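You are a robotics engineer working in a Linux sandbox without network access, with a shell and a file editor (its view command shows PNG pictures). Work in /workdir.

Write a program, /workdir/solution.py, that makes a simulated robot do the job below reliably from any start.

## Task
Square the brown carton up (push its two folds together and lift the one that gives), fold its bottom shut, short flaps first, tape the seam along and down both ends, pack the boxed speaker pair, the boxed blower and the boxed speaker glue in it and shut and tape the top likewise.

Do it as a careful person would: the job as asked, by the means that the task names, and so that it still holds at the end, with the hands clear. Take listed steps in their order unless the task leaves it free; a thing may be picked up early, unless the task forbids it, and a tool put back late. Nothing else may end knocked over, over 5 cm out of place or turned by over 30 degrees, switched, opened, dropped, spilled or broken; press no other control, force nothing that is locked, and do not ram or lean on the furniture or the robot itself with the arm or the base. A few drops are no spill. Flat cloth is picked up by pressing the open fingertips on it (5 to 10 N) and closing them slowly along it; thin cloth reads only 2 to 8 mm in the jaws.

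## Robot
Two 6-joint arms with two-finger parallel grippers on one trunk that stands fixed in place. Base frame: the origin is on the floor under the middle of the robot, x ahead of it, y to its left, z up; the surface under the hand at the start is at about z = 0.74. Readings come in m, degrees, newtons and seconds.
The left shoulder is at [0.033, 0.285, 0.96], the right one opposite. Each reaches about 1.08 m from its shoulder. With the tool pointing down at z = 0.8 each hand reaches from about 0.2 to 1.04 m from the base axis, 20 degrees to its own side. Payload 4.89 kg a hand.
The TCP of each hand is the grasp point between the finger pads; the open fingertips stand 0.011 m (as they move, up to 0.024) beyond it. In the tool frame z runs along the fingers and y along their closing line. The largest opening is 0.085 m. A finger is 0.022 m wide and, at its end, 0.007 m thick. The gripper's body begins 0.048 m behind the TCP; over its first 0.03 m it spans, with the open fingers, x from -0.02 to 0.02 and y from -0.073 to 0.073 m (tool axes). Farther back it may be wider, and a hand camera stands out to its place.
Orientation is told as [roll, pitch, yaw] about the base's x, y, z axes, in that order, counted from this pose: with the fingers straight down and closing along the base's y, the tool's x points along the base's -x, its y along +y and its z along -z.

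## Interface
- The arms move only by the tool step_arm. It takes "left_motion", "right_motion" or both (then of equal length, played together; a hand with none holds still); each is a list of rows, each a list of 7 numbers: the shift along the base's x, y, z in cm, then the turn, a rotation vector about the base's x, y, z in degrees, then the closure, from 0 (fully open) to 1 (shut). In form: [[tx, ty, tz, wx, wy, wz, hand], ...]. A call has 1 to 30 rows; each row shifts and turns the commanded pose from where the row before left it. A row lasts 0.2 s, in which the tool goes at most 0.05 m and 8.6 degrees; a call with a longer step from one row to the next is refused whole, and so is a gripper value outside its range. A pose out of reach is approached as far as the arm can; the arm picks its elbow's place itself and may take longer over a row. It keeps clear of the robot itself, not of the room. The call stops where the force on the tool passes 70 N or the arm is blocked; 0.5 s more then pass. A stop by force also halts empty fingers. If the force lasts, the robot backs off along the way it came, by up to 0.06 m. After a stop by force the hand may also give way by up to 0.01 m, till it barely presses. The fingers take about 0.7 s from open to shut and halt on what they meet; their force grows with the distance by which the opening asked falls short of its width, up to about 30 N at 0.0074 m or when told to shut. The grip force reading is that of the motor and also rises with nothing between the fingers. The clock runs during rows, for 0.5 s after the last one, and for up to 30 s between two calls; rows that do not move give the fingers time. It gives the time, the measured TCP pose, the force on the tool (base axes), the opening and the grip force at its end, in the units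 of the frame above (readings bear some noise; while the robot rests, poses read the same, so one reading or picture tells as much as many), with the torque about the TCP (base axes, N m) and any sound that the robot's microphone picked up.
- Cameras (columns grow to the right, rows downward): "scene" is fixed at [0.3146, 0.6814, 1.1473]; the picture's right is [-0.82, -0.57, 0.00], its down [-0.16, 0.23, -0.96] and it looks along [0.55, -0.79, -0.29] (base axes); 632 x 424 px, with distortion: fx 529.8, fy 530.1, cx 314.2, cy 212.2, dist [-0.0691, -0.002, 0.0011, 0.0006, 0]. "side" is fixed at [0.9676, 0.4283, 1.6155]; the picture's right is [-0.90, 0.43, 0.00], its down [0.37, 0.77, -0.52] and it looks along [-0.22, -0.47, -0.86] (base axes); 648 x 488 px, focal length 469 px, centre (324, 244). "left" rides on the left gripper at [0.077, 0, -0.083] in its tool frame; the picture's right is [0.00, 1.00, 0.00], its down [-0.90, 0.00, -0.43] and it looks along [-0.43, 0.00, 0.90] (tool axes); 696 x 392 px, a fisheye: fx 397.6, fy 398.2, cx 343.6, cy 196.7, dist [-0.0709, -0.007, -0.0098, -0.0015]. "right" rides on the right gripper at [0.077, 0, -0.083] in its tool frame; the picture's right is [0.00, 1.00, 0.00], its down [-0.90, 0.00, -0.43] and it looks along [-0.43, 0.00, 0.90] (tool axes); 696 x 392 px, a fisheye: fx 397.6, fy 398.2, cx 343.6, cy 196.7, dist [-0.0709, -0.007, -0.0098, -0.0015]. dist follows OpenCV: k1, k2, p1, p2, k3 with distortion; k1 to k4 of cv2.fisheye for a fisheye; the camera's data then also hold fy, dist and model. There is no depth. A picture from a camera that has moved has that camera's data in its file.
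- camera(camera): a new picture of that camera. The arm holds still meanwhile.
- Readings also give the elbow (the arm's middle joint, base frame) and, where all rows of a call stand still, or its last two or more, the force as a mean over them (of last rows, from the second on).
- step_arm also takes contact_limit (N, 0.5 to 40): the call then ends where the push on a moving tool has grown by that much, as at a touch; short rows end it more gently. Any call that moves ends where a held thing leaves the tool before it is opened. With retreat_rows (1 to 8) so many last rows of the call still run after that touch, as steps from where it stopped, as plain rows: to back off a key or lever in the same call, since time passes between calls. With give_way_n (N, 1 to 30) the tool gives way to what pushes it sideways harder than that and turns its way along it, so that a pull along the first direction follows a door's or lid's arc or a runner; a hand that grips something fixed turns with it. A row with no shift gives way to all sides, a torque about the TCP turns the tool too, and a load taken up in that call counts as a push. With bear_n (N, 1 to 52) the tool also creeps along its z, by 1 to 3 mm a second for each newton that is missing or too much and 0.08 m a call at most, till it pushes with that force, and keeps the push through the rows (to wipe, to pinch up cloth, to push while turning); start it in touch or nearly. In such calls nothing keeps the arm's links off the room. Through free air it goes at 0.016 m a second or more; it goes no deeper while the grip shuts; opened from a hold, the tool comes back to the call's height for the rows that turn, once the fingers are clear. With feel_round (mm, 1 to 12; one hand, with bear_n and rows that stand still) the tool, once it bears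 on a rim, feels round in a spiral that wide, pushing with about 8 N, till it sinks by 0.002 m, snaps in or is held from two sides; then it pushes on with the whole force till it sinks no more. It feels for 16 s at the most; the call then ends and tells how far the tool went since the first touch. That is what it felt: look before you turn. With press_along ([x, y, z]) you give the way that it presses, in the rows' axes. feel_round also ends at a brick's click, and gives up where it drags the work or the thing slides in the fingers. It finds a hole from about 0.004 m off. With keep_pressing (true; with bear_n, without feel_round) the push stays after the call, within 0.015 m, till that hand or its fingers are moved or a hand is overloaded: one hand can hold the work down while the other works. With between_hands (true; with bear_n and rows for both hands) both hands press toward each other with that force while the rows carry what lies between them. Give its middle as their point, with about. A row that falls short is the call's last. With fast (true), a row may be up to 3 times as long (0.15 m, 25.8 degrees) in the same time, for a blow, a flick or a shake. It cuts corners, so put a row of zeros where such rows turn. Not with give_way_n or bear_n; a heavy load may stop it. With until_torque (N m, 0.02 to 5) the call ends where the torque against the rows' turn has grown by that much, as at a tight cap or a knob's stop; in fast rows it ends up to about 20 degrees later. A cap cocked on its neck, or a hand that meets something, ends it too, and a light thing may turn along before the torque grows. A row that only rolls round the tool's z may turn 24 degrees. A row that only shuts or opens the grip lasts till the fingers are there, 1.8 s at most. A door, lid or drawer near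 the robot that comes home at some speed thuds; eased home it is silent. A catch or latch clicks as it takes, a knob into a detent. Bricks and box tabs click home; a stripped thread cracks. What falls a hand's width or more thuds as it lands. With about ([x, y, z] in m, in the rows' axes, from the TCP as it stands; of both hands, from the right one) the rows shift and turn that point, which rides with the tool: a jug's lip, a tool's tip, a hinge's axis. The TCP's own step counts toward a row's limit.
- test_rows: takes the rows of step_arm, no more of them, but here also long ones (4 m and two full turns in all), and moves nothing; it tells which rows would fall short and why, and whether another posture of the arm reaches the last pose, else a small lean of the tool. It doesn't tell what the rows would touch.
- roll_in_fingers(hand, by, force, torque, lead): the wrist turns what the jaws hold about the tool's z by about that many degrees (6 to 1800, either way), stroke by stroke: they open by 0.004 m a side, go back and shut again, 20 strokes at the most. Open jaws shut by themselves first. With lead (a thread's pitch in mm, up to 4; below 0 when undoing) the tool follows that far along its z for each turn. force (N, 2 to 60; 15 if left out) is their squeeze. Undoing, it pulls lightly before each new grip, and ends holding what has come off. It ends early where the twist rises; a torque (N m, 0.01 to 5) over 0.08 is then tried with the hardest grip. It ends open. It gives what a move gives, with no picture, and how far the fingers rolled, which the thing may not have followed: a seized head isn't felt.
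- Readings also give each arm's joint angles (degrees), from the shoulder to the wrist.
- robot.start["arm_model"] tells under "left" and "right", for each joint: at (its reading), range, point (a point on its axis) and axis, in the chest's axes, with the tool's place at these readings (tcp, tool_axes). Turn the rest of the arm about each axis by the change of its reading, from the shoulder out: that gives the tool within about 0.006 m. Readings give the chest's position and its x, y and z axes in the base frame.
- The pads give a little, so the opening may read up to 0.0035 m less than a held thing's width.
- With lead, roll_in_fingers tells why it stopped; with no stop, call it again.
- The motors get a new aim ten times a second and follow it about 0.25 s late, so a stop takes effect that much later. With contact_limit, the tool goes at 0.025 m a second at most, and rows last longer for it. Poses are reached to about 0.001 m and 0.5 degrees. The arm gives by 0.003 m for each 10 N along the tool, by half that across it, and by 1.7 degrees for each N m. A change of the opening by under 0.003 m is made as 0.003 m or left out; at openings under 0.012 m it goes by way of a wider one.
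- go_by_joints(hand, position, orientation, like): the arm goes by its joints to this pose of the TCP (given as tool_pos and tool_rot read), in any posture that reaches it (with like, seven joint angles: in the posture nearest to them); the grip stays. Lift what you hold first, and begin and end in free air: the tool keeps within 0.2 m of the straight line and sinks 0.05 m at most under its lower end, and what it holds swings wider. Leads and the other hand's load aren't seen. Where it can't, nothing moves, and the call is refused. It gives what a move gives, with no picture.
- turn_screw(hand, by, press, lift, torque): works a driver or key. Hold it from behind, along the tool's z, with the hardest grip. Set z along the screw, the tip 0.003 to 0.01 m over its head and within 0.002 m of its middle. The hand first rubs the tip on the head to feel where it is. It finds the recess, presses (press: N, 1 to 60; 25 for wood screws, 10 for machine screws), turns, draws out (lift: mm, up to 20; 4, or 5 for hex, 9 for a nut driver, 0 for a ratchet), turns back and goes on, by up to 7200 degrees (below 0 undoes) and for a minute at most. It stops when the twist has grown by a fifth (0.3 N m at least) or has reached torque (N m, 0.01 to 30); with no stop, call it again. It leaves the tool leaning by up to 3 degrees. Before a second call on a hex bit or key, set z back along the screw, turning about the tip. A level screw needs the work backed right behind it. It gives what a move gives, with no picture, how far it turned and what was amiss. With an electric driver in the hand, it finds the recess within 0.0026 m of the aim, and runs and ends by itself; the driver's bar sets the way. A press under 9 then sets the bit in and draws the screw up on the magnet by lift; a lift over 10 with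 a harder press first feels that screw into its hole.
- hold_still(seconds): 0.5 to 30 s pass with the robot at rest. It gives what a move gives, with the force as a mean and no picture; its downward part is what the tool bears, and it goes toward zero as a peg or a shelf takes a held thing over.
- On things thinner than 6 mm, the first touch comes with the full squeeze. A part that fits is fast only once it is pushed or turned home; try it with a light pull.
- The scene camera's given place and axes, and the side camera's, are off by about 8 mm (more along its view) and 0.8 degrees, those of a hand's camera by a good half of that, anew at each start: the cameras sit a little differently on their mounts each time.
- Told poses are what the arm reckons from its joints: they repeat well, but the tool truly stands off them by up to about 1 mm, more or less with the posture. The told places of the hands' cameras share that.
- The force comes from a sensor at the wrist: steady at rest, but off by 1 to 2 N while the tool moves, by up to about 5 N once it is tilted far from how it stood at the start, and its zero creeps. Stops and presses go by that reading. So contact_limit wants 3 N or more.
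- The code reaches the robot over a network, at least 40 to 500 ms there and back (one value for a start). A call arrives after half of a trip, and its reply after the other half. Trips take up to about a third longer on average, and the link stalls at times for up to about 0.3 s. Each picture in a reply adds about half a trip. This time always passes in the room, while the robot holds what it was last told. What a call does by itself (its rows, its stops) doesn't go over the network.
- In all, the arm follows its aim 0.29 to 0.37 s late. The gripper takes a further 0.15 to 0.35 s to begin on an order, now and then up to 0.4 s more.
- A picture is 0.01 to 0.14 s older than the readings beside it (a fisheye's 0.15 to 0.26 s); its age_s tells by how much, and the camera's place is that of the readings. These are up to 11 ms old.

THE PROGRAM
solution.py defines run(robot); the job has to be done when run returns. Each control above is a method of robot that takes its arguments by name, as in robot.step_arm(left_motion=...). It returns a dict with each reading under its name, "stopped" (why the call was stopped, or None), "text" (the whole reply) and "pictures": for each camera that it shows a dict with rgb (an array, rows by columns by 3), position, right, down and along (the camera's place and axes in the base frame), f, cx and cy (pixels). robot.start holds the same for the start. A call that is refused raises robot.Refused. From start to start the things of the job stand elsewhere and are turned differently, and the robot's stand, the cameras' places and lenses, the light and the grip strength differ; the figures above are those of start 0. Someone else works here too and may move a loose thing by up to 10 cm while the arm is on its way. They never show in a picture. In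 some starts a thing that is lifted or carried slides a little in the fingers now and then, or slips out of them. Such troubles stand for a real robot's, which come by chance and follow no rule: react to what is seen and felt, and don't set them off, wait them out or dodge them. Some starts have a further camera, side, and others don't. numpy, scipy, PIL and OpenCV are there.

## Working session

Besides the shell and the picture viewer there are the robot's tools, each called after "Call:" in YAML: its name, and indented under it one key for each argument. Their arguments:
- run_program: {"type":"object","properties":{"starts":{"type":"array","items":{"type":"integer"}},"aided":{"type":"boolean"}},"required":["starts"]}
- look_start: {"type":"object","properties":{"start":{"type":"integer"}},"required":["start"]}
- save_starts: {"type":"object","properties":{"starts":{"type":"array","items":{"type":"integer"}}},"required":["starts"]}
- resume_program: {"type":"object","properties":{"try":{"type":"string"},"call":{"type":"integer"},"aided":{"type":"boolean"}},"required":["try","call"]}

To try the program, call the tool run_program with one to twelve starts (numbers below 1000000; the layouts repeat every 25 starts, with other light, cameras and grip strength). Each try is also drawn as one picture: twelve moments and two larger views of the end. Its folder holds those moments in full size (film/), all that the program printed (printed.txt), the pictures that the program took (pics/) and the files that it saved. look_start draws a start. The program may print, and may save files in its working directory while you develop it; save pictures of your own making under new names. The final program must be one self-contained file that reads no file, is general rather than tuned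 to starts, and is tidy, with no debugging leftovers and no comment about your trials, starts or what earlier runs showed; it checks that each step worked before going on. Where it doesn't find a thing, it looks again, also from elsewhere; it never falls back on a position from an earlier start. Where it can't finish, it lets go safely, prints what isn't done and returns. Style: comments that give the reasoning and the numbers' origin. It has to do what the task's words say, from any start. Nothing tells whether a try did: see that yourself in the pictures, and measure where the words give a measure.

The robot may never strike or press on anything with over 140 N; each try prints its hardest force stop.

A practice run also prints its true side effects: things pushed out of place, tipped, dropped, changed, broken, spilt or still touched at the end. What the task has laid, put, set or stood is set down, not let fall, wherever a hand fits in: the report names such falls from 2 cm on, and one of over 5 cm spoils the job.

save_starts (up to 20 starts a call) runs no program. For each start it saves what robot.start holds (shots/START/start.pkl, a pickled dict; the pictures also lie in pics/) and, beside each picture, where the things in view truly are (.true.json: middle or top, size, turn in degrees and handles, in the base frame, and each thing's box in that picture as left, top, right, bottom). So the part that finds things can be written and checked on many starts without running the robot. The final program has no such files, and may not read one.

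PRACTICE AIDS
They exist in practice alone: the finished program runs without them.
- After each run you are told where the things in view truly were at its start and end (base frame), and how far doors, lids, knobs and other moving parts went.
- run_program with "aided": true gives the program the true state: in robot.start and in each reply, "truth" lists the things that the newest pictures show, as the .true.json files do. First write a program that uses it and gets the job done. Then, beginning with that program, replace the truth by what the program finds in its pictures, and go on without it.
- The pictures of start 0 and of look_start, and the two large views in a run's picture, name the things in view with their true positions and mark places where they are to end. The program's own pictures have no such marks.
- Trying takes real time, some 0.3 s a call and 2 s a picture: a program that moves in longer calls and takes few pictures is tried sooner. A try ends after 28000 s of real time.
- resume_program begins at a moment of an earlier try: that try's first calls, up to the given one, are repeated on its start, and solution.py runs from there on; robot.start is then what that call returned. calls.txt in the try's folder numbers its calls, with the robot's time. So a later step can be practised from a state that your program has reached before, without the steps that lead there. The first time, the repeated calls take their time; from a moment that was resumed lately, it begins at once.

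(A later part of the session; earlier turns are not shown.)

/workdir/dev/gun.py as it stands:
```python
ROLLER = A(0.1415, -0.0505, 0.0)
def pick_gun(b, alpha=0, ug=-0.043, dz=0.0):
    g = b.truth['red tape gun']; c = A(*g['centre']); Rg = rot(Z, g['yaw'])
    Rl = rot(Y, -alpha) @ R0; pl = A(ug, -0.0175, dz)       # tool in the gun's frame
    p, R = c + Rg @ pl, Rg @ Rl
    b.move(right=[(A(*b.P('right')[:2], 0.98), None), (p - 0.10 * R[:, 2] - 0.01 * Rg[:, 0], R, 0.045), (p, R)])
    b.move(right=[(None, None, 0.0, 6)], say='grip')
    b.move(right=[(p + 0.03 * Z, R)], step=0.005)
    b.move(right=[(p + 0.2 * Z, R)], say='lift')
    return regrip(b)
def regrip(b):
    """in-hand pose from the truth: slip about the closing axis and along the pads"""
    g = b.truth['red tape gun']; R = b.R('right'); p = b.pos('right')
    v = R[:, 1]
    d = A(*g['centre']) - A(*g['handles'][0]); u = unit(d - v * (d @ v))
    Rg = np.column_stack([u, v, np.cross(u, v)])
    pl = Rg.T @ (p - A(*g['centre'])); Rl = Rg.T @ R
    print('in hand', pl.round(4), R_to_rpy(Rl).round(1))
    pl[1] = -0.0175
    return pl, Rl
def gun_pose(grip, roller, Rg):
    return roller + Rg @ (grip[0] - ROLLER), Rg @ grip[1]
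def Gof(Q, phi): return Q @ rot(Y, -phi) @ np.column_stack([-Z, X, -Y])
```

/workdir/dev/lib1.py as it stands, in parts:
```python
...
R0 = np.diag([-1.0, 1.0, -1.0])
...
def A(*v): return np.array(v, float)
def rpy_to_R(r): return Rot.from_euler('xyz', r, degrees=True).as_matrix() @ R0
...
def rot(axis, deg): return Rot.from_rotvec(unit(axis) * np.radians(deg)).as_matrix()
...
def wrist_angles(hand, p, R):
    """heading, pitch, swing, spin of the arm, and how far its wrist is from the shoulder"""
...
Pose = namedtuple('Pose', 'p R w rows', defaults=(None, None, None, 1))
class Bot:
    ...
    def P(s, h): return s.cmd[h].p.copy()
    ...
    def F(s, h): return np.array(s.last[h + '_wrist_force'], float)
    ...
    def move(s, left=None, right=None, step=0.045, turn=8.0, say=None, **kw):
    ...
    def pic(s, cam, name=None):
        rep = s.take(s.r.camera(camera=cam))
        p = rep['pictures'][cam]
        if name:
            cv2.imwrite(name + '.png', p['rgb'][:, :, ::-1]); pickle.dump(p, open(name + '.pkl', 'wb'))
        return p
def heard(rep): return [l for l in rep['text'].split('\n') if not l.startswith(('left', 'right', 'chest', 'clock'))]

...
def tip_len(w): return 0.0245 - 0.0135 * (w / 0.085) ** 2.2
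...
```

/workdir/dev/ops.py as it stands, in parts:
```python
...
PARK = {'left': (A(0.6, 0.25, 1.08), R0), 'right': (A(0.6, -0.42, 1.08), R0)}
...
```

```bash
cd /workdir && ls runs/029_start24 runs/029_start24/* | head -60; cat runs/029_start24/printed.txt; tail -35 runs/029_start24/calls.txt | cut -c1-200; cat shots/24/pics/000_side.true.json | head -80
```

```text
runs/029_start24/a.pkl
runs/029_start24/a.png
runs/029_start24/b.pkl
runs/029_start24/b.png
runs/029_start24/c.pkl
runs/029_start24/c.png
runs/029_start24/calls.txt
runs/029_start24/cl.pkl
runs/029_start24/cl.png
runs/029_start24/d.pkl
runs/029_start24/d.png
runs/029_start24/dl.pkl
runs/029_start24/dl.png
runs/029_start24/film.png
runs/029_start24/printed.txt
runs/029_start24/solution.py

runs/029_start24:
a.pkl
a.png
b.pkl
b.png
c.pkl
c.png
calls.txt
cl.pkl
cl.png
d.pkl
d.png
dl.pkl
dl.png
film
film.png
pics
printed.txt
solution.py

runs/029_start24/film:
00_298s.png
01_298s.png
02_315s.png
03_315s.png
04_315s.png
05_332s.png
06_332s.png
07_350s.png
08_350s.png
09_350s.png
10_364s.png
11_364s.png

runs/029_start24/pics:
218_side.json
218_side.png
219_side.json
219_side.png
231_side.json
231_side.png
238_side.json
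238_side.png
0.145 -0.055 -30 F [ 0.6  0.5 -4.2] T [ 0.01 -0.11  0.04] FL [ 0. -0.  9.] [0.676, -0.199, 0.866] 89.8 [] [] 
0.128 -0.055 -30 F [ 0.9  0.6 -4. ] T [-0.01 -0.11  0.07] FL [ 0. -0. 10.] [0.676, -0.199, 0.866] 89.9 [] [] 
0.124 -0.055 -30 F [ 3.1  0.4 -4.9] T [ 0.04 -0.42  0.12] FL [ 0. -0. 10.] [0.676, -0.199, 0.866] 89.9 [] [] 
0.120 -0.055 -30 F [ 5.9  0.5 -3.6] T [ 0.02 -0.76  0.09] FL [-1. -1.  9.] [0.676, -0.199, 0.866] 89.9 [] [] 
0.116 -0.055 -30 F [ 7.   1.1 -3.7] T [ 0.01 -0.99  0.04] FL [-3. -0.  9.] [0.675, -0.198, 0.866] 89.9 [] [] 
0.116 -0.040 -30 F [ 5.9  0.5 -4.6] T [-0.03 -0.98  0.07] FL [-3. -0.  9.] [0.675, -0.198, 0.866] 89.9 ['heard: rip'] [] 
0.116 -0.020 -30 F [ 6.2  0.3 -4.9] T [-0.   -0.95  0.12] FL [-3. -0.  9.] [0.675, -0.198, 0.866] 89.9 ['heard: rip'] [] 
0.116 -0.003 -30 F [ 5.3  0.7 -5.5] T [ 0.08 -0.98 -0.04] FL [-3. -0.  9.] [0.675, -0.198, 0.866] 89.9 ['heard: rip'] [] 
0.116 0.007 -20 F [ 3.9  0.4 -3.7] T [ 0.04 -0.34  0.14] FL [-2. -0.  9.] [0.675, -0.198, 0.866] 89.9 ['heard: rip'] [] 
0.110 0.010 -10 F [ 5.7 -0.1 -0.5] T [ 0.15 -0.56  0.04] FL [-2. -1.  9.] [0.675, -0.198, 0.866] 89.9 [] [] 
0.100 0.010 -10 F [1.  1.  1.7] T [0.2  0.42 0.01] FL [-1. -0.  8.] [0.675, -0.198, 0.866] 90.2 [] [] 
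0.080 0.010 -10 F [2.2 0.3 2.7] T [0.11 0.39 0.09] FL [-2. -1.  8.] [0.675, -0.198, 0.866] 90.2 ['heard: rip'] [] 
0.060 0.010 -10 F [ 2.3 -0.2  2.2] T [0.06 0.37 0.13] FL [-2. -1.  9.] [0.675, -0.198, 0.866] 90.2 ['heard: rip'] [] 
0.040 0.010 -10 F [2.5 0.3 2. ] T [0.11 0.42 0.15] FL [-2. -0.  8.] [0.675, -0.198, 0.866] 90.2 ['heard: rip'] [] 
0.040 0.030 -10 F [ 0.7 -0.  -5.3] T [0.18 0.04 0.02] FL [-2. -0.  9.] [0.675, -0.198, 0.866] 90.2 [] [] 
176 324.4 s hold_still
177 326.4 s step_arm
178 327.5 s hold_still
179 328.6 s step_arm
180 329.7 s hold_still
181 330.8 s step_arm
182 331.9 s hold_still
183 333.1 s step_arm
184 334.2 s hold_still
185 334.3 s camera
186 335.7 s step_arm
187 336.8 s hold_still
188 338.3 s step_arm
189 339.5 s hold_still
190 341.0 s step_arm
191 342.1 s hold_still
192 342.2 s camera
193 345.2 s step_arm
194 346.3 s hold_still
195 349.2 s step_arm
196 350.4 s hold_still
197 351.5 s step_arm
198 352.6 s hold_still
199 354.1 s step_arm
200 355.2 s hold_still
201 356.8 s step_arm
202 357.9 s hold_still
203 359.4 s step_arm
204 360.5 s hold_still
205 360.6 s camera
206 360.9 s camera
207 362.4 s step_arm
208 363.6 s hold_still
209 363.7 s camera
210 363.9 s camera
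{"time_s": 0.0, "things": [{"name": "brown carton", "centre": [0.704, -0.16, 0.742], "size": [0.22, 0.101, 0.004], "yaw": -90.0, "tilt": 0, "foot_top_z": [0.74, 0.743], "box": [321, 330, 393, 338]}, {"name": "boxed speaker pair", "centre": [0.946, -0.048, 0.755], "size": [0.15, 0.052, 0.03], "yaw": -102.0, "tilt": 0, "foot_top_z": [0.74, 0.77], "box": [149, 292, 218, 392]}, {"name": "brown carton inside", "top": [0.659, -0.16, 0.818], "size": [0.208, 0.138], "yaw": -90.0}, {"name": "boxed blower", "centre": [0.713, 0.082, 0.755], "size": [0.078, 0.056, 0.03], "yaw": -160.0, "tilt": 0, "foot_top_z": [0.74, 0.77], "box": [325, 375, 400, 443]}, {"name": "boxed speaker glue", "centre": [0.812, 0.091, 0.758], "size": [0.05, 0.05, 0.036], "yaw": -96.0, "tilt": 0, "foot_top_z": [0.74, 0.776], "box": [262, 392, 305, 443]}, {"name": "brown carton right bottom flap", "centre": [0.619, -0.345, 0.744], "handles": [[0.589, -0.321, 0.744]], "moves": "turns", "axis": [0.0, 1.0, -0.03], "pivot": [0.657, -0.345, 0.744], "now": -0.0, "shut_open": [90.0, 0.0]}, {"name": "brown carton back bottom flap", "centre": [0.615, -0.31, 0.751], "handles": [[0.586, -0.346, 0.751]], "moves": "turns", "axis": [0.0, -1.0, 0.0], "pivot": [0.654, -0.31, 0.751], "now": 0.0, "shut_open": [90.0, 0.0], "box": [362, 173, 425, 256]}, {"name": "brown carton back wall", "centre": [0.704, -0.31, 0.751], "moves": "turns", "axis": [-1.0, 0.0, 0.0], "pivot": [0.704, -0.42, 0.749], "now": 178.0, "shut_open": [90.0, 0.0], "box": [306, 173, 379, 260]}, {"name": "brown carton back top flap", "centre": [0.793, -0.31, 0.751], "handles": [[0.823, -0.31, 0.751]], "moves": "turns", "axis": [0.0, 1.0, 0.0], "pivot": [0.755, -0.31, 0.751], "now": 0.0, "shut_open": [90.0, 0.0], "box": [265, 177, 314, 262]}, {"name": "red tape gun",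 "centre": [0.818, -0.589, 0.769], "size": [0.307, 0.125, 0.058], "yaw": 13.0, "tilt": 0, "foot_top_z": [0.74, 0.798], "handles": [[0.731, -0.627, 0.769]], "box": [187, 95, 342, 151]}, {"name": "brown carton front bottom flap", "centre": [0.615, -0.16, 0.742], "handles": [[0.585, -0.124, 0.742]], "moves": "turns", "axis": [0.0, 1.0, 0.0], "pivot": [0.653, -0.16, 0.742], "now": 0.0, "shut_open": [90.0, 0.0], "box": [379, 253, 444, 331]}, {"name": "brown carton left bottom flap", "centre": [0.619, -0.125, 0.748], "handles": [[0.589, -0.149, 0.749]], "moves": "turns", "axis": [0.0, -1.0, 0.03], "pivot": [0.657, -0.125, 0.748], "now": 0.0, "shut_open": [90.0, 0.0], "box": [376, 255, 442, 330]}, {"name": "brown carton left wall", "centre": [0.704, -0.125, 0.748], "moves": "turns", "axis": [-1.0, 0.0, 0.0], "pivot": [0.704, -0.2, 0.749], "now": 2.0, "shut_open": [90.0, 0.0], "box": [317, 256, 390, 335]}, {"name": "brown carton front top flap", "centre": [0.793, -0.16, 0.742], "handles": [[0.823, -0.16, 0.742]], "moves": "turns", "axis": [0.0, -1.0, 0.0], "pivot": [0.755, -0.16, 0.742], "now": 0.0, "shut_open": [90.0, 0.0], "box": [267, 259, 321, 339]}, {"name": "brown carton left top flap", "centre": [0.789, -0.125, 0.748], "handles": [[0.819, -0.125, 0.748]], "moves": "turns", "axis": [0.0, 1.0, -0.03], "pivot": [0.751, -0.125, 0.748], "now": 0.0, "shut_open": [90.0, 0.0], "box": [269, 260, 325, 337]}]}
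```

View /workdir/start0/pics/000_side.png

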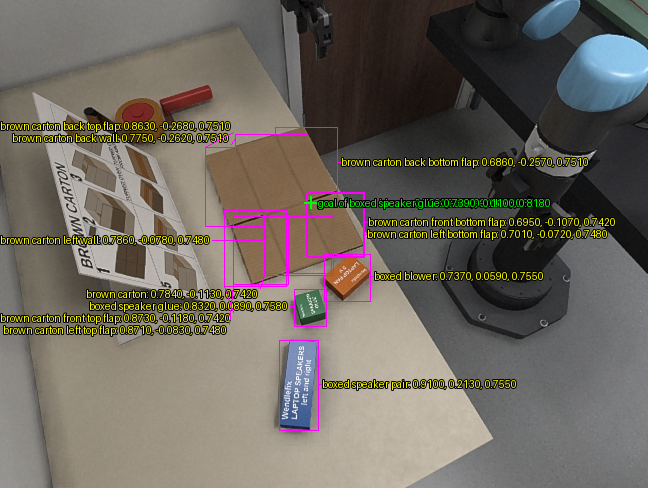

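```bash
cd /workdir && cat dev/sheet.py; python3 - <<'E'
import cv2,numpy as np
ims=[cv2.imread('runs/029_start24/%s.png'%n) for n in ('a','b','c','d')]
print(ims[0].shape)
cr=[cv2.resize(i[100:400,180:500],None,fx=2,fy=2,interpolation=cv2.INTER_CUBIC) for i in ims]
cv2.imwrite('tmp/v.png',np.vstack([np.hstack(cr[:2]),np.hstack(cr[2:])]))
E
```

```text
import sys, cv2, numpy as np
# usage: sheet.py out cols scale files...
out, cols, sc = sys.argv[1], int(sys.argv[2]), float(sys.argv[3])
ims = [cv2.imread(f) for f in sys.argv[4:]]
h = max(i.shape[0] for i in ims); w = max(i.shape[1] for i in ims)
r = []
for f, i in zip(sys.argv[4:], ims):
    c = np.zeros((h, w, 3), np.uint8); c[:i.shape[0], :i.shape[1]] = i
    c = cv2.resize(c, None, fx=sc, fy=sc, interpolation=cv2.INTER_CUBIC if sc > 1 else cv2.INTER_AREA)
    cv2.putText(c, f.split('/')[-1][:-4], (4, 14), 0, 0.5, (0, 255, 255), 1); r.append(c)
while len(r) % cols: r.append(np.zeros_like(r[0]))
cv2.imwrite(out, np.vstack([np.hstack(r[i:i + cols]) for i in range(0, len(r), cols)]))
(488, 648, 3)
```

View /workdir/tmp/v.png

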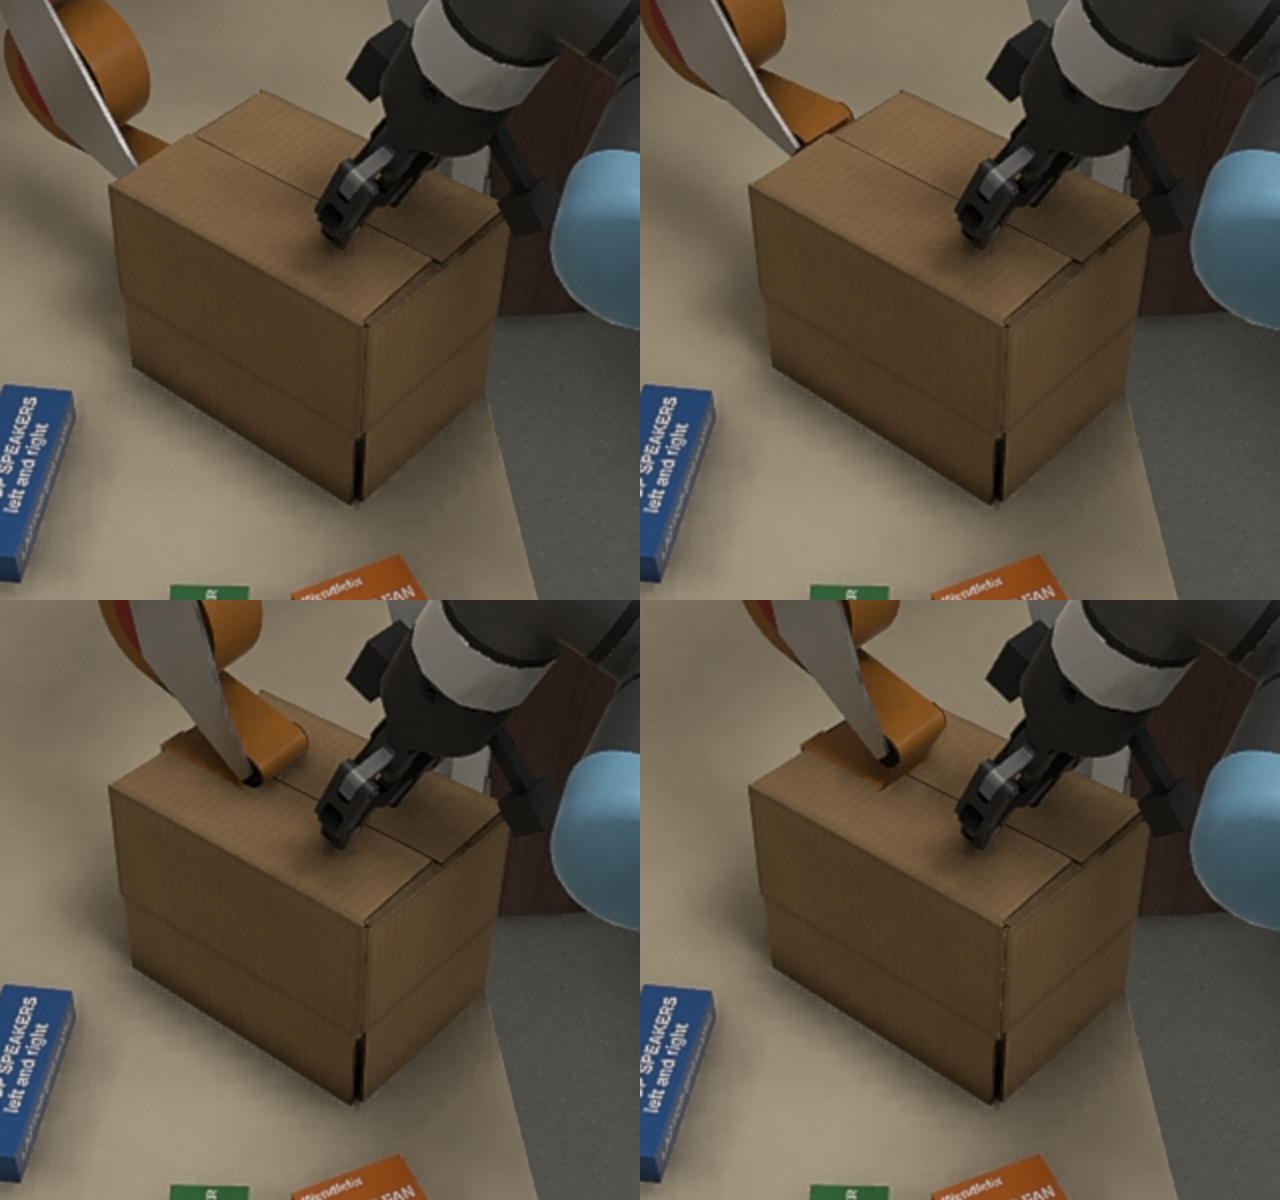

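```bash
cd /workdir/dev && cat > e13.py <<'E'
def run(robot):
    b = Bot(robot)
    b.pic('side')
    c = A(0.7315, -0.146, 0.917); Q = rot(Z, -44.1)
    grip = (A(-0.055, -0.0175, -0.006), rpy_to_R([0, -35.6, 0]))
    names = set(b.truth)
    def st(tag, rep):
        T = b.truth
        print(tag, 'F', (Q.T @ b.F('right')).round(1), 'T', (Q.T @ b.T('right')).round(2), 'FL', (Q.T @ b.F('left')).round(0), T['brown carton']['centre'], T['brown carton front bottom flap']['now'], T['brown carton back bottom flap']['now'], heard(rep), set(b.truth) - names or '')
    def go(x, z, phi, **kw):
        rep = b.move(right=[gun_pose(grip, c + Q @ A(x, 0, z), Gof(Q, phi))], **kw)
        st('%.3f %.3f %d' % (x, z, phi), rep)
    b.cmd['right'] = Pose(*gun_pose(grip, c + Q @ A(0.04, 0, 0.010), Gof(Q, -10)), 0.0)
    b.cmd['left'] = b.cmd['left']._replace(w=0.06)
    for x in (0.02, 0.0): go(x, 0.010, -10, step=0.005)
    for i in range(3):
        st('up', b.move(left=[(b.P('left') + 0.005 * Z,)], step=0.005))
    st('up', b.move(left=[(b.P('left') + 0.08 * Z,)], step=0.02))
    b.move(left=[PARK['left']])
    b.pic('side', 'a')
    for x, phi in ((-0.03, 0), (-0.06, 10), (-0.09, 20), (-0.105, 25)): go(x, 0.010, phi, step=0.008, turn=4)
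    b.pic('side', 'b')
    go(-0.115, 0.008, 35, step=0.004, turn=4)
    go(-0.121, 0.0, 50, step=0.004, turn=4)
    go(-0.122, -0.015, 60, step=0.004, turn=4)
    b.pic('side', 'c'); b.pic('scene', 'cs')
    go(-0.122, -0.035, 60, step=0.005, turn=4)
    go(-0.122, -0.055, 60, step=0.005, turn=4)
    b.pic('side', 'd'); b.pic('scene', 'ds')
E
cat lib1.py cam.py gun.py ops.py e13.py > ../solution.py
python3 - <<'E'
exec(open('lib1.py').read()); exec(open('gun.py').read())
c = A(0.7315, -0.146, 0.917); Q = rot(Z, -44.1)
grip = (A(-0.055, -0.0175, -0.006), rpy_to_R([0, -35.6, 0]))
for x,z,phi in ((0.116,-0.055,-30),(0.04,0.01,-10),(-0.1,0.01,25),(-0.122,-0.055,45),(-0.122,-0.055,60),(-0.122,-0.055,45)):
    p,R=gun_pose(grip,c+Q@A(x,0,z),Gof(Q,phi)); print(x,z,phi,p.round(3),R.round(2).T.tolist(),wrist_angles('right',p,R))
E
```

```text
0.116 -0.055 -30 [ 0.91  -0.311  1.016] [[0.7, 0.14, 0.7], [0.62, -0.6, -0.5], [0.36, 0.79, -0.5]] (array([-16.10297913, -13.89259315,  31.28697228, 141.51891504]), 0.6768081034112706)
0.04 0.01 -10 [ 0.812 -0.216  1.115] [[0.51, 0.32, 0.8], [0.71, -0.69, -0.17], [0.49, 0.65, -0.57]] (array([ -8.05412693, -34.68420598,  44.1999706 , 146.22366082]), 0.5877212651292394)
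-0.1 0.01 25 [ 0.626 -0.035  1.119] [[0.16, 0.66, 0.74], [0.65, -0.63, 0.42], [0.74, 0.41, -0.53]] (array([ 20.22288657, -57.84984862,  82.49607773, 145.47365848]), 0.45485990422194994)
-0.122 -0.055 45 [0.565 0.024 1.024] [[-0.01, 0.82, 0.57], [0.51, -0.49, 0.71], [0.86, 0.3, -0.41]] (array([ 35.04497144, -64.83344375, 104.54444578, 135.84404387]), 0.42016295889901006)
-0.122 -0.055 60 [0.538 0.05  0.989] [[-0.1, 0.91, 0.41], [0.36, -0.35, 0.87], [0.93, 0.23, -0.29]] (array([ 42.50190956, -70.92141856, 117.0682742 , 124.09157332]), 0.43351835647454534)
-0.122 -0.055 45 [0.565 0.024 1.024] [[-0.01, 0.82, 0.57], [0.51, -0.49, 0.71], [0.86, 0.3, -0.41]] (array([ 35.04497144, -64.83344375, 104.54444578, 135.84404387]), 0.42016295889901006)
```

Call:
resume_program:
  try: "029_start24"
  call: 206
  aided: true

```text
start 24: the program ran to its end; ended at 396 s after 23 calls; force stops 0; side effects: spares gun is still touched; picture: runs/030_start24/film.png
truly, at the start (base frame, m): brown carton middle [0.704, -0.16, 0.742], turned -90.0 degrees; boxed speaker pair middle [0.946, -0.048, 0.755], turned -102.0 degrees; brown carton inside top [0.659, -0.16, 0.818], turned -90.0 degrees; boxed blower middle [0.713, 0.082, 0.755], turned -160.0 degrees; boxed speaker glue middle [0.812, 0.091, 0.758], turned -96.0 degrees; brown carton right bottom flap middle [0.619, -0.345, 0.744], turned to -0.0 degrees (shut 90.0, open 0.0); brown carton back bottom flap middle [0.615, -0.31, 0.751], turned to 0.0 degrees (shut 90.0, open 0.0); brown carton back wall middle [0.704, -0.31, 0.751], turned to 178.0 degrees (shut 90.0, open 0.0); brown carton back top flap middle [0.793, -0.31, 0.751], turned to 0.0 degrees (shut 90.0, open 0.0); red tape gun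 middle [0.818, -0.589, 0.769], turned 13.0 degrees; brown carton front bottom flap middle [0.615, -0.16, 0.742], turned to 0.0 degrees (shut 90.0, open 0.0); brown carton left bottom flap middle [0.619, -0.125, 0.748], turned to 0.0 degrees (shut 90.0, open 0.0); brown carton left wall middle [0.704, -0.125, 0.748], turned to 2.0 degrees (shut 90.0, open 0.0); brown carton front top flap middle [0.793, -0.16, 0.742], turned to 0.0 degrees (shut 90.0, open 0.0); brown carton left top flap middle [0.789, -0.125, 0.748], turned to 0.0 degrees (shut 90.0, open 0.0)
truly, at the end (base frame, m): brown carton middle [0.678, -0.201, 0.866], turned -44.0 degrees; boxed speaker pair middle [0.946, -0.048, 0.755], turned -102.0 degrees; brown carton inside top [0.731, -0.145, 0.911], turned -44.0 degrees; boxed blower middle [0.713, 0.085, 0.755], turned -161.0 degrees; boxed speaker glue middle [0.812, 0.091, 0.758], turned -96.0 degrees; red tape gun middle [0.571, 0.007, 0.977], turned -47.0 degrees; brown carton left wall middle [0.652, -0.07, 0.866], turned to 87.5 degrees (shut 90.0, open 0.0); brown carton left bottom flap middle [0.679, -0.097, 0.912], turned to 92.2 degrees (shut 90.0, open 0.0); brown carton left top flap middle [0.652, -0.07, 0.782], turned to 0.0 degrees (shut 90.0, open 0.0); brown carton front bottom flap middle [0.704, -0.173, 0.917], turned to 90.2 degrees (shut 90.0, open 0.0); brown carton back bottom flap middle [0.762, -0.122, 0.917], turned to 90.3 degrees (shut 90.0, open 0.0); brown carton back wall middle [0.789, -0.094, 0.866], turned to 92.5 degrees (shut 90.0, open 0.0); brown carton front top flap middle [0.678, -0.2, 0.778], turned to 1.0 degrees (shut 90.0, open 0.0); brown carton back top flap middle [0.788, -0.095, 0.778], turned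 to 0.7 degrees (shut 90.0, open 0.0); brown carton right wall middle [0.814, -0.225, 0.866], turned to 87.5 degrees (shut 90.0, open 0.0)
truly, parts that move: brown carton right bottom flap turns from 90 (shut) to 0 (open) degrees: -0 at the start, -0 to 90 on the way, 90 at the end; brown carton back bottom flap turns from 90 (shut) to 0 (open) degrees: 0 at the start, 0 to 90.3 on the way, 90.3 at the end; brown carton back wall turns from 90 (shut) to 0 (open) degrees: 178 at the start, 92.5 to 178 on the way, 92.5 at the end; brown carton back top flap turns from 90 (shut) to 0 (open) degrees: 0 at the start, 0 to 0.7 on the way, 0.7 at the end; brown carton front bottom flap turns from 90 (shut) to 0 (open) degrees: 0 at the start, 0 to 90.2 on the way, 90.2 at the end; brown carton left bottom flap turns from 90 (shut) to 0 (open) degrees: 0 at the start, 0 to 92.3 on the way, 92.2 at the end; brown carton left wall turns from 90 (shut) to 0 (open) degrees: 2 at the start, 2 to 87.5 on the way, 87.5 at the end; brown carton front top flap turns from 90 (shut) to 0 (open) degrees: 0 at the start, 0 to 1.1 on the way, 1 at the end
0.020 0.010 -10 F [ 1.7 -0.2  2.7] T [0.09 0.37 0.04] FL [-1. -1.  9.] [0.675, -0.198, 0.866] 90.2 90.3 ['heard: rip'] 
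0.000 0.010 -10 F [2.3 0.2 2.9] T [0.1  0.42 0.13] FL [-1. -1.  9.] [0.675, -0.198, 0.866] 90.2 90.3 ['heard: rip'] 
STOP stopped in row 1 (left hand): the held thing left the tool; the commanded pose is now the measured one
up F [ 1.3 -0.2 -2.9] T [0.1  0.13 0.1 ] FL [0. 1. 2.] [0.675, -0.198, 0.866] 90.2 90.3 ['stopped in row 1 (left hand): the held thing left the tool; the commanded pose is now the measured one'] 
up F [ 1.2 -0.2 -4. ] T [0.1  0.07 0.09] FL [ 0. -0.  0.] [0.675, -0.198, 0.866] 90.2 90.3 [] 
up F [ 1.1 -0.4 -4.6] T [0.11 0.03 0.06] FL [-0. -0.  0.] [0.675, -0.198, 0.866] 90.2 90.3 [] 
up F [ 1.1 -0.  -4.8] T [0.1  0.04 0.09] FL [-0. -0.  1.] [0.675, -0.198, 0.866] 90.2 90.3 [] 
-0.030 0.010 0 F [1.8 0.2 0.3] T [0.11 0.16 0.09] FL [-0. -1.  0.] [0.675, -0.198, 0.866] 90.1 90.3 ['heard: rip'] 
-0.060 0.010 10 F [ 1.5 -0.7  1.8] T [0.15 0.02 0.05] FL [-0. -0.  0.] [0.675, -0.198, 0.866] 90.1 90.3 ['heard: rip, rip'] 
-0.090 0.010 20 F [1.7 0.1 3.2] T [ 0.07 -0.31  0.04] FL [-1. -0.  0.] [0.675, -0.198, 0.866] 90.1 90.3 ['heard: rip'] 
-0.105 0.010 25 F [ 1.5 -0.9  2.8] T [ 0.1  -0.32  0.11] FL [-0. -0.  0.] [0.675, -0.198, 0.866] 90.1 90.3 ['heard: rip'] 
-0.115 0.008 35 F [ 0.6 -0.8  4.3] T [ 0.12 -0.72  0.04] FL [-1.  0.  0.] [0.673, -0.196, 0.869] 90.1 90.3 [] 
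-0.121 0.000 50 F [-0.2 -1.5 -5. ] T [ 0.2   0.14 -0.03] FL [-1. -1.  0.] [0.678, -0.201, 0.866] 90.2 90.3 [] 
-0.122 -0.015 60 F [-0.8 -0.5 -5.1] T [ 0.17  0.11 -0.15] FL [-0. -0.  0.] [0.678, -0.201, 0.866] 90.2 90.3 [] 
-0.122 -0.035 60 F [-0.6 -1.3 -5.1] T [ 0.18  0.15 -0.08] FL [-0. -0.  0.] [0.678, -0.201, 0.866] 90.2 90.3 [] 
-0.122 -0.055 60 F [-1.1 -1.3 -5. ] T [ 0.14  0.13 -0.13] FL [-0. -0.  0.] [0.678, -0.201, 0.866] 90.2 90.3 []
```

```bash
cd /workdir && python3 - <<'E'
import cv2,numpy as np
ims=[cv2.imread('runs/030_start24/%s.png'%n) for n in ('a','b','c','d')]
cr=[cv2.resize(i[100:400,220:580],None,fx=1.7,fy=1.7,interpolation=cv2.INTER_CUBIC) for i in ims]
cv2.imwrite('tmp/v.png',np.vstack([np.hstack(cr[:2]),np.hstack(cr[2:])]))
E
python3 dev/sheet.py tmp/w.png 2 1 runs/030_start24/cs.png runs/030_start24/ds.png
```

```text
(no output)
```

View /workdir/tmp/v.png

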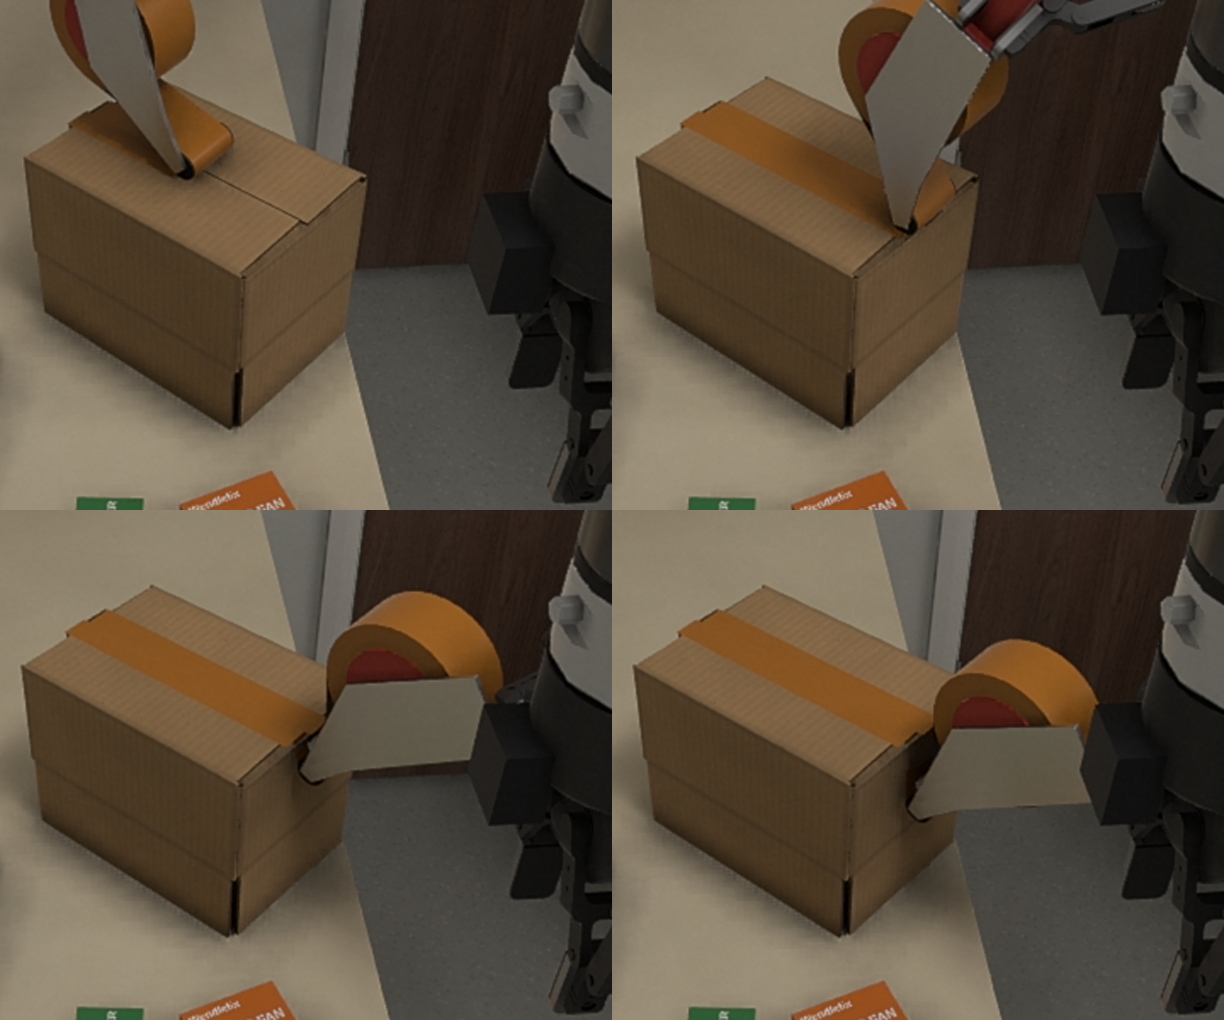

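View /workdir/tmp/w.png

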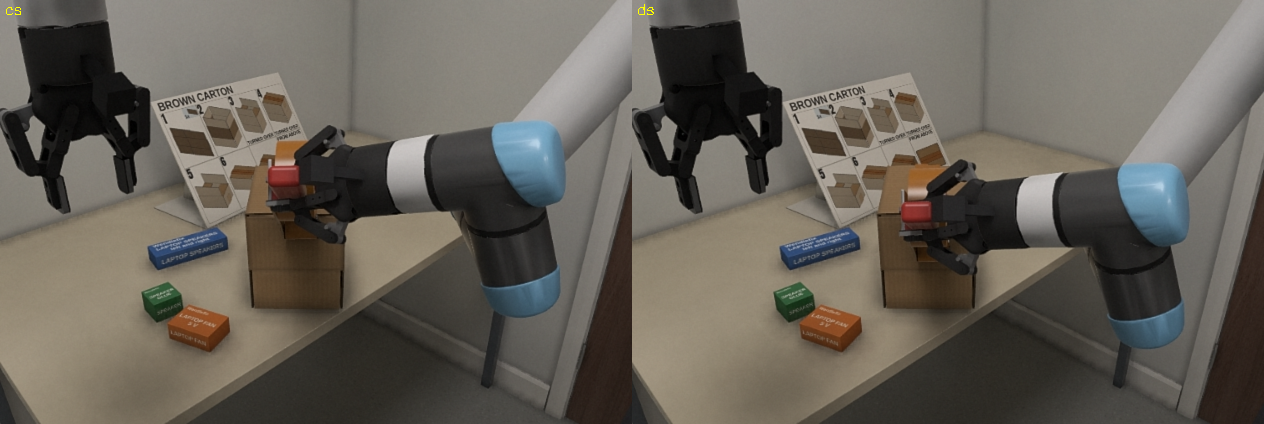

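```bash
cd /workdir && python3 - <<'E'
import cv2,numpy as np
ims=[cv2.imread('runs/030_start24/%s.png'%n) for n in ('b','c','d')]
cr=[cv2.resize(np.clip(i[200:310,350:450]*1.8,0,255).astype(np.uint8),None,fx=4.2,fy=4.2,interpolation=cv2.INTER_CUBIC) for i in ims]
cv2.imwrite('tmp/v.png',np.hstack(cr))
E
ls runs/030_start24/film; tail -24 runs/030_start24/calls.txt | tr '\n' ';'
```

```text
00_322s.png
01_339s.png
02_339s.png
03_358s.png
04_358s.png
05_377s.png
06_377s.png
07_392s.png
08_392s.png
09_396s.png
10_396s.png
11_396s.png
206 360.9 s camera;207 361.1 s camera;208 362.6 s step_arm;209 364.2 s step_arm;210 365.9 s step_arm;211 366.9 s step_arm;212 367.9 s step_arm;213 369.4 s step_arm;214 372.0 s step_arm;215 372.1 s camera;216 374.7 s step_arm;217 377.2 s step_arm;218 379.7 s step_arm;219 381.4 s step_arm;220 381.6 s camera;221 384.8 s step_arm;222 388.7 s step_arm;223 391.8 s step_arm;224 391.9 s camera;225 392.1 s camera;226 393.7 s step_arm;227 395.2 s step_arm;228 395.4 s camera;229 395.6 s camera;
```

View /workdir/tmp/v.png

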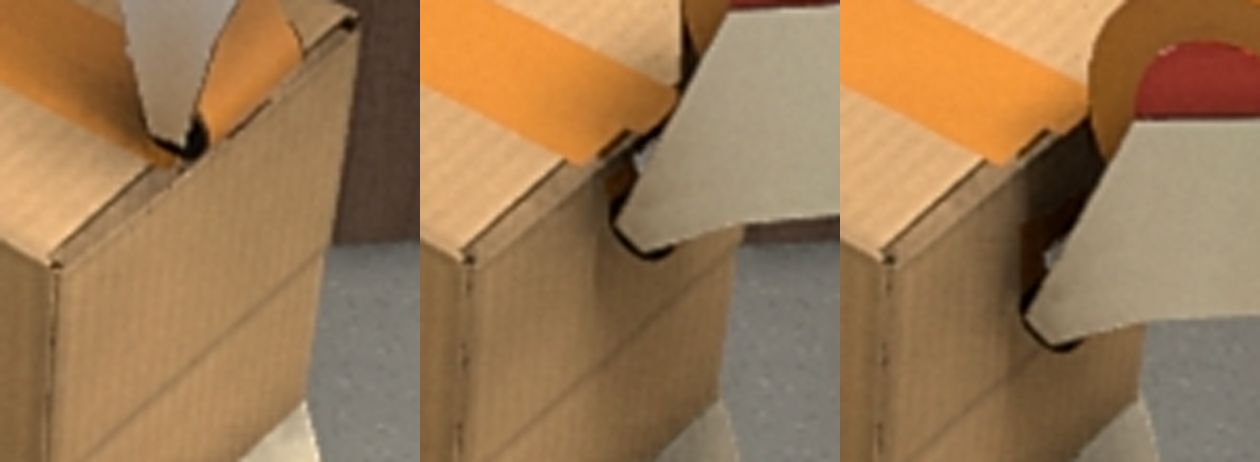

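```bash
cd /workdir/dev && cat > e14.py <<'E'
def run(robot):
    b = Bot(robot)
    b.pic('side')
    c = A(0.7315, -0.146, 0.917); Q = rot(Z, -44.1)
    grip = (A(-0.055, -0.0175, -0.006), rpy_to_R([0, -35.6, 0]))
    names = set(b.truth)
    def st(tag, rep):
        T = b.truth
        print(tag, 'F', (Q.T @ b.F('right')).round(1), 'FL', (Q.T @ b.F('left')).round(0), T['brown carton']['centre'], heard(rep), set(b.truth) - names or '')
    def go(x, z, phi, **kw):
        rep = b.move(right=[gun_pose(grip, c + Q @ A(x, 0, z), Gof(Q, phi))], **kw)
        st('%.3f %.3f %d' % (x, z, phi), rep)
    b.cmd['right'] = Pose(*gun_pose(grip, c + Q @ A(0.0, 0, 0.010), Gof(Q, -10)), 0.0)
    b.cmd['left'] = b.cmd['left']._replace(w=0.06)
    R = Q @ rot(Y, -28) @ R0; w = 0.075
    def at(x, z): return c + Q @ A(x, 0, z) - R @ A(0.011, 0, tip_len(w)), R, w
    b.move(left=[(A(0.68, 0.2, 1.15), R)])
    for x, phi in ((-0.02, 10), (-0.04, 30), (-0.06, 50), (-0.085, 60)): go(x, 0.011, phi, step=0.008, turn=6)
    b.move(left=[(at(0.04, 0.08)[0] + 0.1 * Y + 0.03 * Z, R, w), at(0.04, 0.05), at(0.04, 0.015)])
    for z in (0.003, -0.001):
        st('L', b.move(left=[at(0.04, z)], step=0.005))
    b.pic('side', 'a')
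    for x, z in ((-0.105, 0.011), (-0.112, 0.009), (-0.117, 0.004), (-0.119, -0.005), (-0.119, -0.02), (-0.119, -0.04), (-0.119, -0.058)):
        go(x, z, 60, step=0.004)
    b.pic('side', 'b')
    for phi in (50, 45, 40, 35, 30): go(-0.119, -0.058, phi, turn=3)
    b.pic('side', 'c')
    go(-0.17, -0.058, 45, step=0.01)
    b.pic('side', 'd'); b.pic('scene', 'ds')
E
cat lib1.py cam.py gun.py ops.py e14.py > ../solution.py
```

```text
(no output)
```

Call:
resume_program:
  try: "030_start24"
  call: 213
  aided: true

```text
start 24: the program crashed; ended at 404 s after 22 calls; force stops 0; side effects: spares gun is still touched; picture: runs/031_start24/film.png
truly, at the start (base frame, m): brown carton middle [0.704, -0.16, 0.742], turned -90.0 degrees; boxed speaker pair middle [0.946, -0.048, 0.755], turned -102.0 degrees; brown carton inside top [0.659, -0.16, 0.818], turned -90.0 degrees; boxed blower middle [0.713, 0.082, 0.755], turned -160.0 degrees; boxed speaker glue middle [0.812, 0.091, 0.758], turned -96.0 degrees; brown carton right bottom flap middle [0.619, -0.345, 0.744], turned to -0.0 degrees (shut 90.0, open 0.0); brown carton back bottom flap middle [0.615, -0.31, 0.751], turned to 0.0 degrees (shut 90.0, open 0.0); brown carton back wall middle [0.704, -0.31, 0.751], turned to 178.0 degrees (shut 90.0, open 0.0); brown carton back top flap middle [0.793, -0.31, 0.751], turned to 0.0 degrees (shut 90.0, open 0.0); red tape gun middle [0.818, -0.589, 0.769], turned 13.0 degrees; brown carton front bottom flap middle [0.615, -0.16, 0.742], turned to 0.0 degrees (shut 90.0, open 0.0); brown carton left bottom flap middle [0.619, -0.125, 0.748], turned to 0.0 degrees (shut 90.0, open 0.0); brown carton left wall middle [0.704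, -0.125, 0.748], turned to 2.0 degrees (shut 90.0, open 0.0); brown carton front top flap middle [0.793, -0.16, 0.742], turned to 0.0 degrees (shut 90.0, open 0.0); brown carton left top flap middle [0.789, -0.125, 0.748], turned to 0.0 degrees (shut 90.0, open 0.0)
truly, at the end (base frame, m): brown carton middle [0.675, -0.199, 0.866], turned -44.0 degrees; boxed speaker pair middle [0.946, -0.048, 0.755], turned -102.0 degrees; brown carton inside top [0.728, -0.144, 0.911], turned -44.0 degrees; boxed blower middle [0.713, 0.085, 0.755], turned -161.0 degrees; boxed speaker glue middle [0.812, 0.091, 0.758], turned -96.0 degrees; brown carton back bottom flap middle [0.759, -0.121, 0.917], turned to 90.1 degrees (shut 90.0, open 0.0); brown carton front bottom flap middle [0.701, -0.172, 0.917], turned to 90.4 degrees (shut 90.0, open 0.0); red tape gun middle [0.601, -0.033, 1.021], turned -55.0 degrees; brown carton right wall middle [0.811, -0.224, 0.866], turned to 87.5 degrees (shut 90.0, open 0.0); brown carton back wall middle [0.786, -0.093, 0.866], turned to 92.5 degrees (shut 90.0, open 0.0); brown carton left bottom flap middle [0.676, -0.096, 0.912], turned to 92.2 degrees (shut 90.0, open 0.0); brown carton left wall middle [0.65, -0.068, 0.866], turned to 87.5 degrees (shut 90.0, open 0.0); brown carton back top flap middle [0.786, -0.093, 0.778], turned to -0.2 degrees (shut 90.0, open 0.0); brown carton front top flap middle [0.675, -0.198, 0.778], turned to 1.9 degrees (shut 90.0, open 0.0); brown carton left top flap middle [0.65, -0.068, 0.781], turned to 0.0 degrees (shut 90.0, open 0.0); carton leaflet middle [1.129, -0.333, 0.873], turned -83.0 degrees
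truly, parts that move: brown carton right bottom flap turns from 90 (shut) to 0 (open) degrees: -0 at the start, -0 to -0 on the way, -0 at the end; brown carton back bottom flap turns from 90 (shut) to 0 (open) degrees: 0 at the start, 0 to 90.3 on the way, 90.1 at the end; brown carton back wall turns from 90 (shut) to 0 (open) degrees: 178 at the start, 92.5 to 178 on the way, 92.5 at the end; brown carton back top flap turns from 90 (shut) to 0 (open) degrees: 0 at the start, -0.2 to 3.1 on the way, -0.2 at the end; brown carton front bottom flap turns from 90 (shut) to 0 (open) degrees: 0 at the start, 0 to 90.5 on the way, 90.4 at the end; brown carton left bottom flap turns from 90 (shut) to 0 (open) degrees: 0 at the start, 0 to 92.3 on the way, 92.2 at the end; brown carton left wall turns from 90 (shut) to 0 (open) degrees: 2 at the start, 2 to 87.5 on the way, 87.5 at the end; brown carton front top flap turns from 90 (shut) to 0 (open) degrees: 0 at the start, -1.4 to 1.9 on the way, 1.9 at the end
thing, up to 34 N', 'hardest press of base, trunk or arm so far: 82 N', 'stops so far: 2'] {'carton leaflet'}
-0.119 -0.005 60 F [ 9.2 -1.5  1.1] FL [-0. -1.  1.] [0.676, -0.198, 0.866] ['the left forearm leant on something, up to 26 N', 'hardest press of base, trunk or arm so far: 82 N', 'stops so far: 2'] {'carton leaflet'}
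-0.119 -0.020 60 F [-1.6  0.2  5.7] FL [-0. -0.  1.] [0.675, -0.199, 0.866] ['the left forearm leant on something, up to 13 N', 'hardest press of base, trunk or arm so far: 82 N', 'stops so far: 2'] {'carton leaflet'}
-0.119 -0.040 60 F [-2.2 -0.2  5.8] FL [-0. -0.  1.] [0.675, -0.199, 0.866] ['hardest press of base, trunk or arm so far: 82 N', 'stops so far: 2'] {'carton leaflet'}
-0.119 -0.058 60 F [-2.   0.   6.4] FL [-0. -0.  1.] [0.675, -0.199, 0.866] ['hardest press of base, trunk or arm so far: 82 N', 'stops so far: 2'] {'carton leaflet'}
-0.119 -0.058 50 F [-2.1 -0.2  5.7] FL [-0. -0.  1.] [0.675, -0.199, 0.866] ['hardest press of base, trunk or arm so far: 82 N', 'stops so far: 2'] {'carton leaflet'}
-0.119 -0.058 45 F [-18.7   0.    6.6] FL [16.  0.  2.] [0.675, -0.199, 0.866] ['hardest press of base, trunk or arm so far: 82 N', 'stops so far: 2'] {'carton leaflet'}
-0.119 -0.058 40 F [-34.6   0.3   4.8] FL [33. -0.  2.] [0.675, -0.199, 0.866] ['hardest press of base, trunk or arm so far: 82 N', 'stops so far: 2'] {'carton leaflet'}
SHORT right [5.890e-01 1.000e-03 1.039e+00] [0.5681 0.0164 1.0197] [array([ 28.721, -61.423,  94.522, 141.725]), np.float64(0.42)] ['hardest press of base, trunk or arm so far: 82 N', 'stops so far: 2']
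Traceback (most recent call last):
  File "solution.py", line 293, in run
    for phi in (50, 45, 40, 35, 30): go(-0.119, -0.058, phi, turn=3)
                                     ~~^^^^^^^^^^^^^^^^^^^^^^^^^^^^^
  File "solution.py", line 278, in go
    rep = b.move(right=[gun_pose(grip, c + Q @ A(x, 0, z), Gof(Q, phi))], **kw)
  File "solution.py", line 98, in move
    print('SHORT', h, t[j - 1].p.round(3), s.pos(h), [np.round(x, 3) for x in wrist_angles(h, *t[j - 1][:2])], heard(rep)); raise RuntimeError('short')
                                                                                                                            ^^^^^^^^^^^^^^^^^^^^^^^^^^^
RuntimeError: short
```

```bash
cd /workdir && cut -c1-330 runs/031_start24/printed.txt | head -14; python3 dev/sheet.py tmp/w.png 2 1 runs/031_start24/a.png runs/031_start24/b.png  runs/031_start24/film/09* runs/031_start24/film/11*
```

```text
-0.020 0.011 10 F [ 1.1  0.2 -0.6] FL [-0. -0.  1.] [0.675, -0.198, 0.866] ['heard: rip, rip'] 
-0.040 0.011 30 F [ 1.  -0.7  0.1] FL [-0. -0.  1.] [0.675, -0.198, 0.866] ['heard: rip'] 
-0.060 0.011 50 F [-0.3 -1.6 -0.3] FL [-0. -1.  1.] [0.675, -0.198, 0.866] ['heard: rip'] 
-0.085 0.011 60 F [-0.2 -1.3 -0.7] FL [-0. -0.  1.] [0.675, -0.198, 0.866] ['heard: rip'] 
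STOP stopped in row 3 (left hand): the arm was blocked; the commanded pose is now the measured one
L F [-1.5 -2.6 -4.5] FL [-1. -1.  1.] [0.677, -0.197, 0.866] ['the left forearm leant on something, up to 81 N', 'hardest press of base, trunk or arm so far: 80 N', 'stops so far: 1', 'stopped in row 3 (left hand): the arm was blocked; the commanded pose is now the measured one'] {'carton leaflet'}
STOP stopped in row 7 (left hand): the arm was blocked; the commanded pose is now the measured one
L F [ 0.7 -3.2 -0.1] FL [ 4. -1.  0.] [0.676, -0.198, 0.866] ['the left forearm leant on something, up to 82 N', 'hardest press of base, trunk or arm so far: 82 N', 'stops so far: 2', 'stopped in row 7 (left hand): the arm was blocked; the commanded pose is now the measured one'] {'carton leaflet'}
-0.105 0.011 60 F [26.1 -7.3 -2.3] FL [ 0. -1.  1.] [0.677, -0.197, 0.866] ['the left forearm leant on something, up to 28 N', 'hardest press of base, trunk or arm so far: 82 N', 'stops so far: 2'] {'carton leaflet'}
-0.112 0.009 60 F [28.5 -8.6 -1.6] FL [ 1. -0.  1.] [0.677, -0.196, 0.866] ['the left forearm leant on something, up to 31 N', 'hardest press of base, trunk or arm so far: 82 N', 'stops so far: 2'] {'carton leaflet'}
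-0.117 0.004 60 F [22.3 -4.8 -3.1] FL [-0. -1.  1.] [0.678, -0.196, 0.866] ['the left forearm leant on something, up to 34 N', 'hardest press of base, trunk or arm so far: 82 N', 'stops so far: 2'] {'carton leaflet'}
-0.119 -0.005 60 F [ 9.2 -1.5  1.1] FL [-0. -1.  1.] [0.676, -0.198, 0.866] ['the left forearm leant on something, up to 26 N', 'hardest press of base, trunk or arm so far: 82 N', 'stops so far: 2'] {'carton leaflet'}
-0.119 -0.020 60 F [-1.6  0.2  5.7] FL [-0. -0.  1.] [0.675, -0.199, 0.866] ['the left forearm leant on something, up to 13 N', 'hardest press of base, trunk or arm so far: 82 N', 'stops so far: 2'] {'carton leaflet'}
-0.119 -0.040 60 F [-2.2 -0.2  5.8] FL [-0. -0.  1.] [0.675, -0.199, 0.866] ['hardest press of base, trunk or arm so far: 82 N', 'stops so far: 2'] {'carton leaflet'}
```

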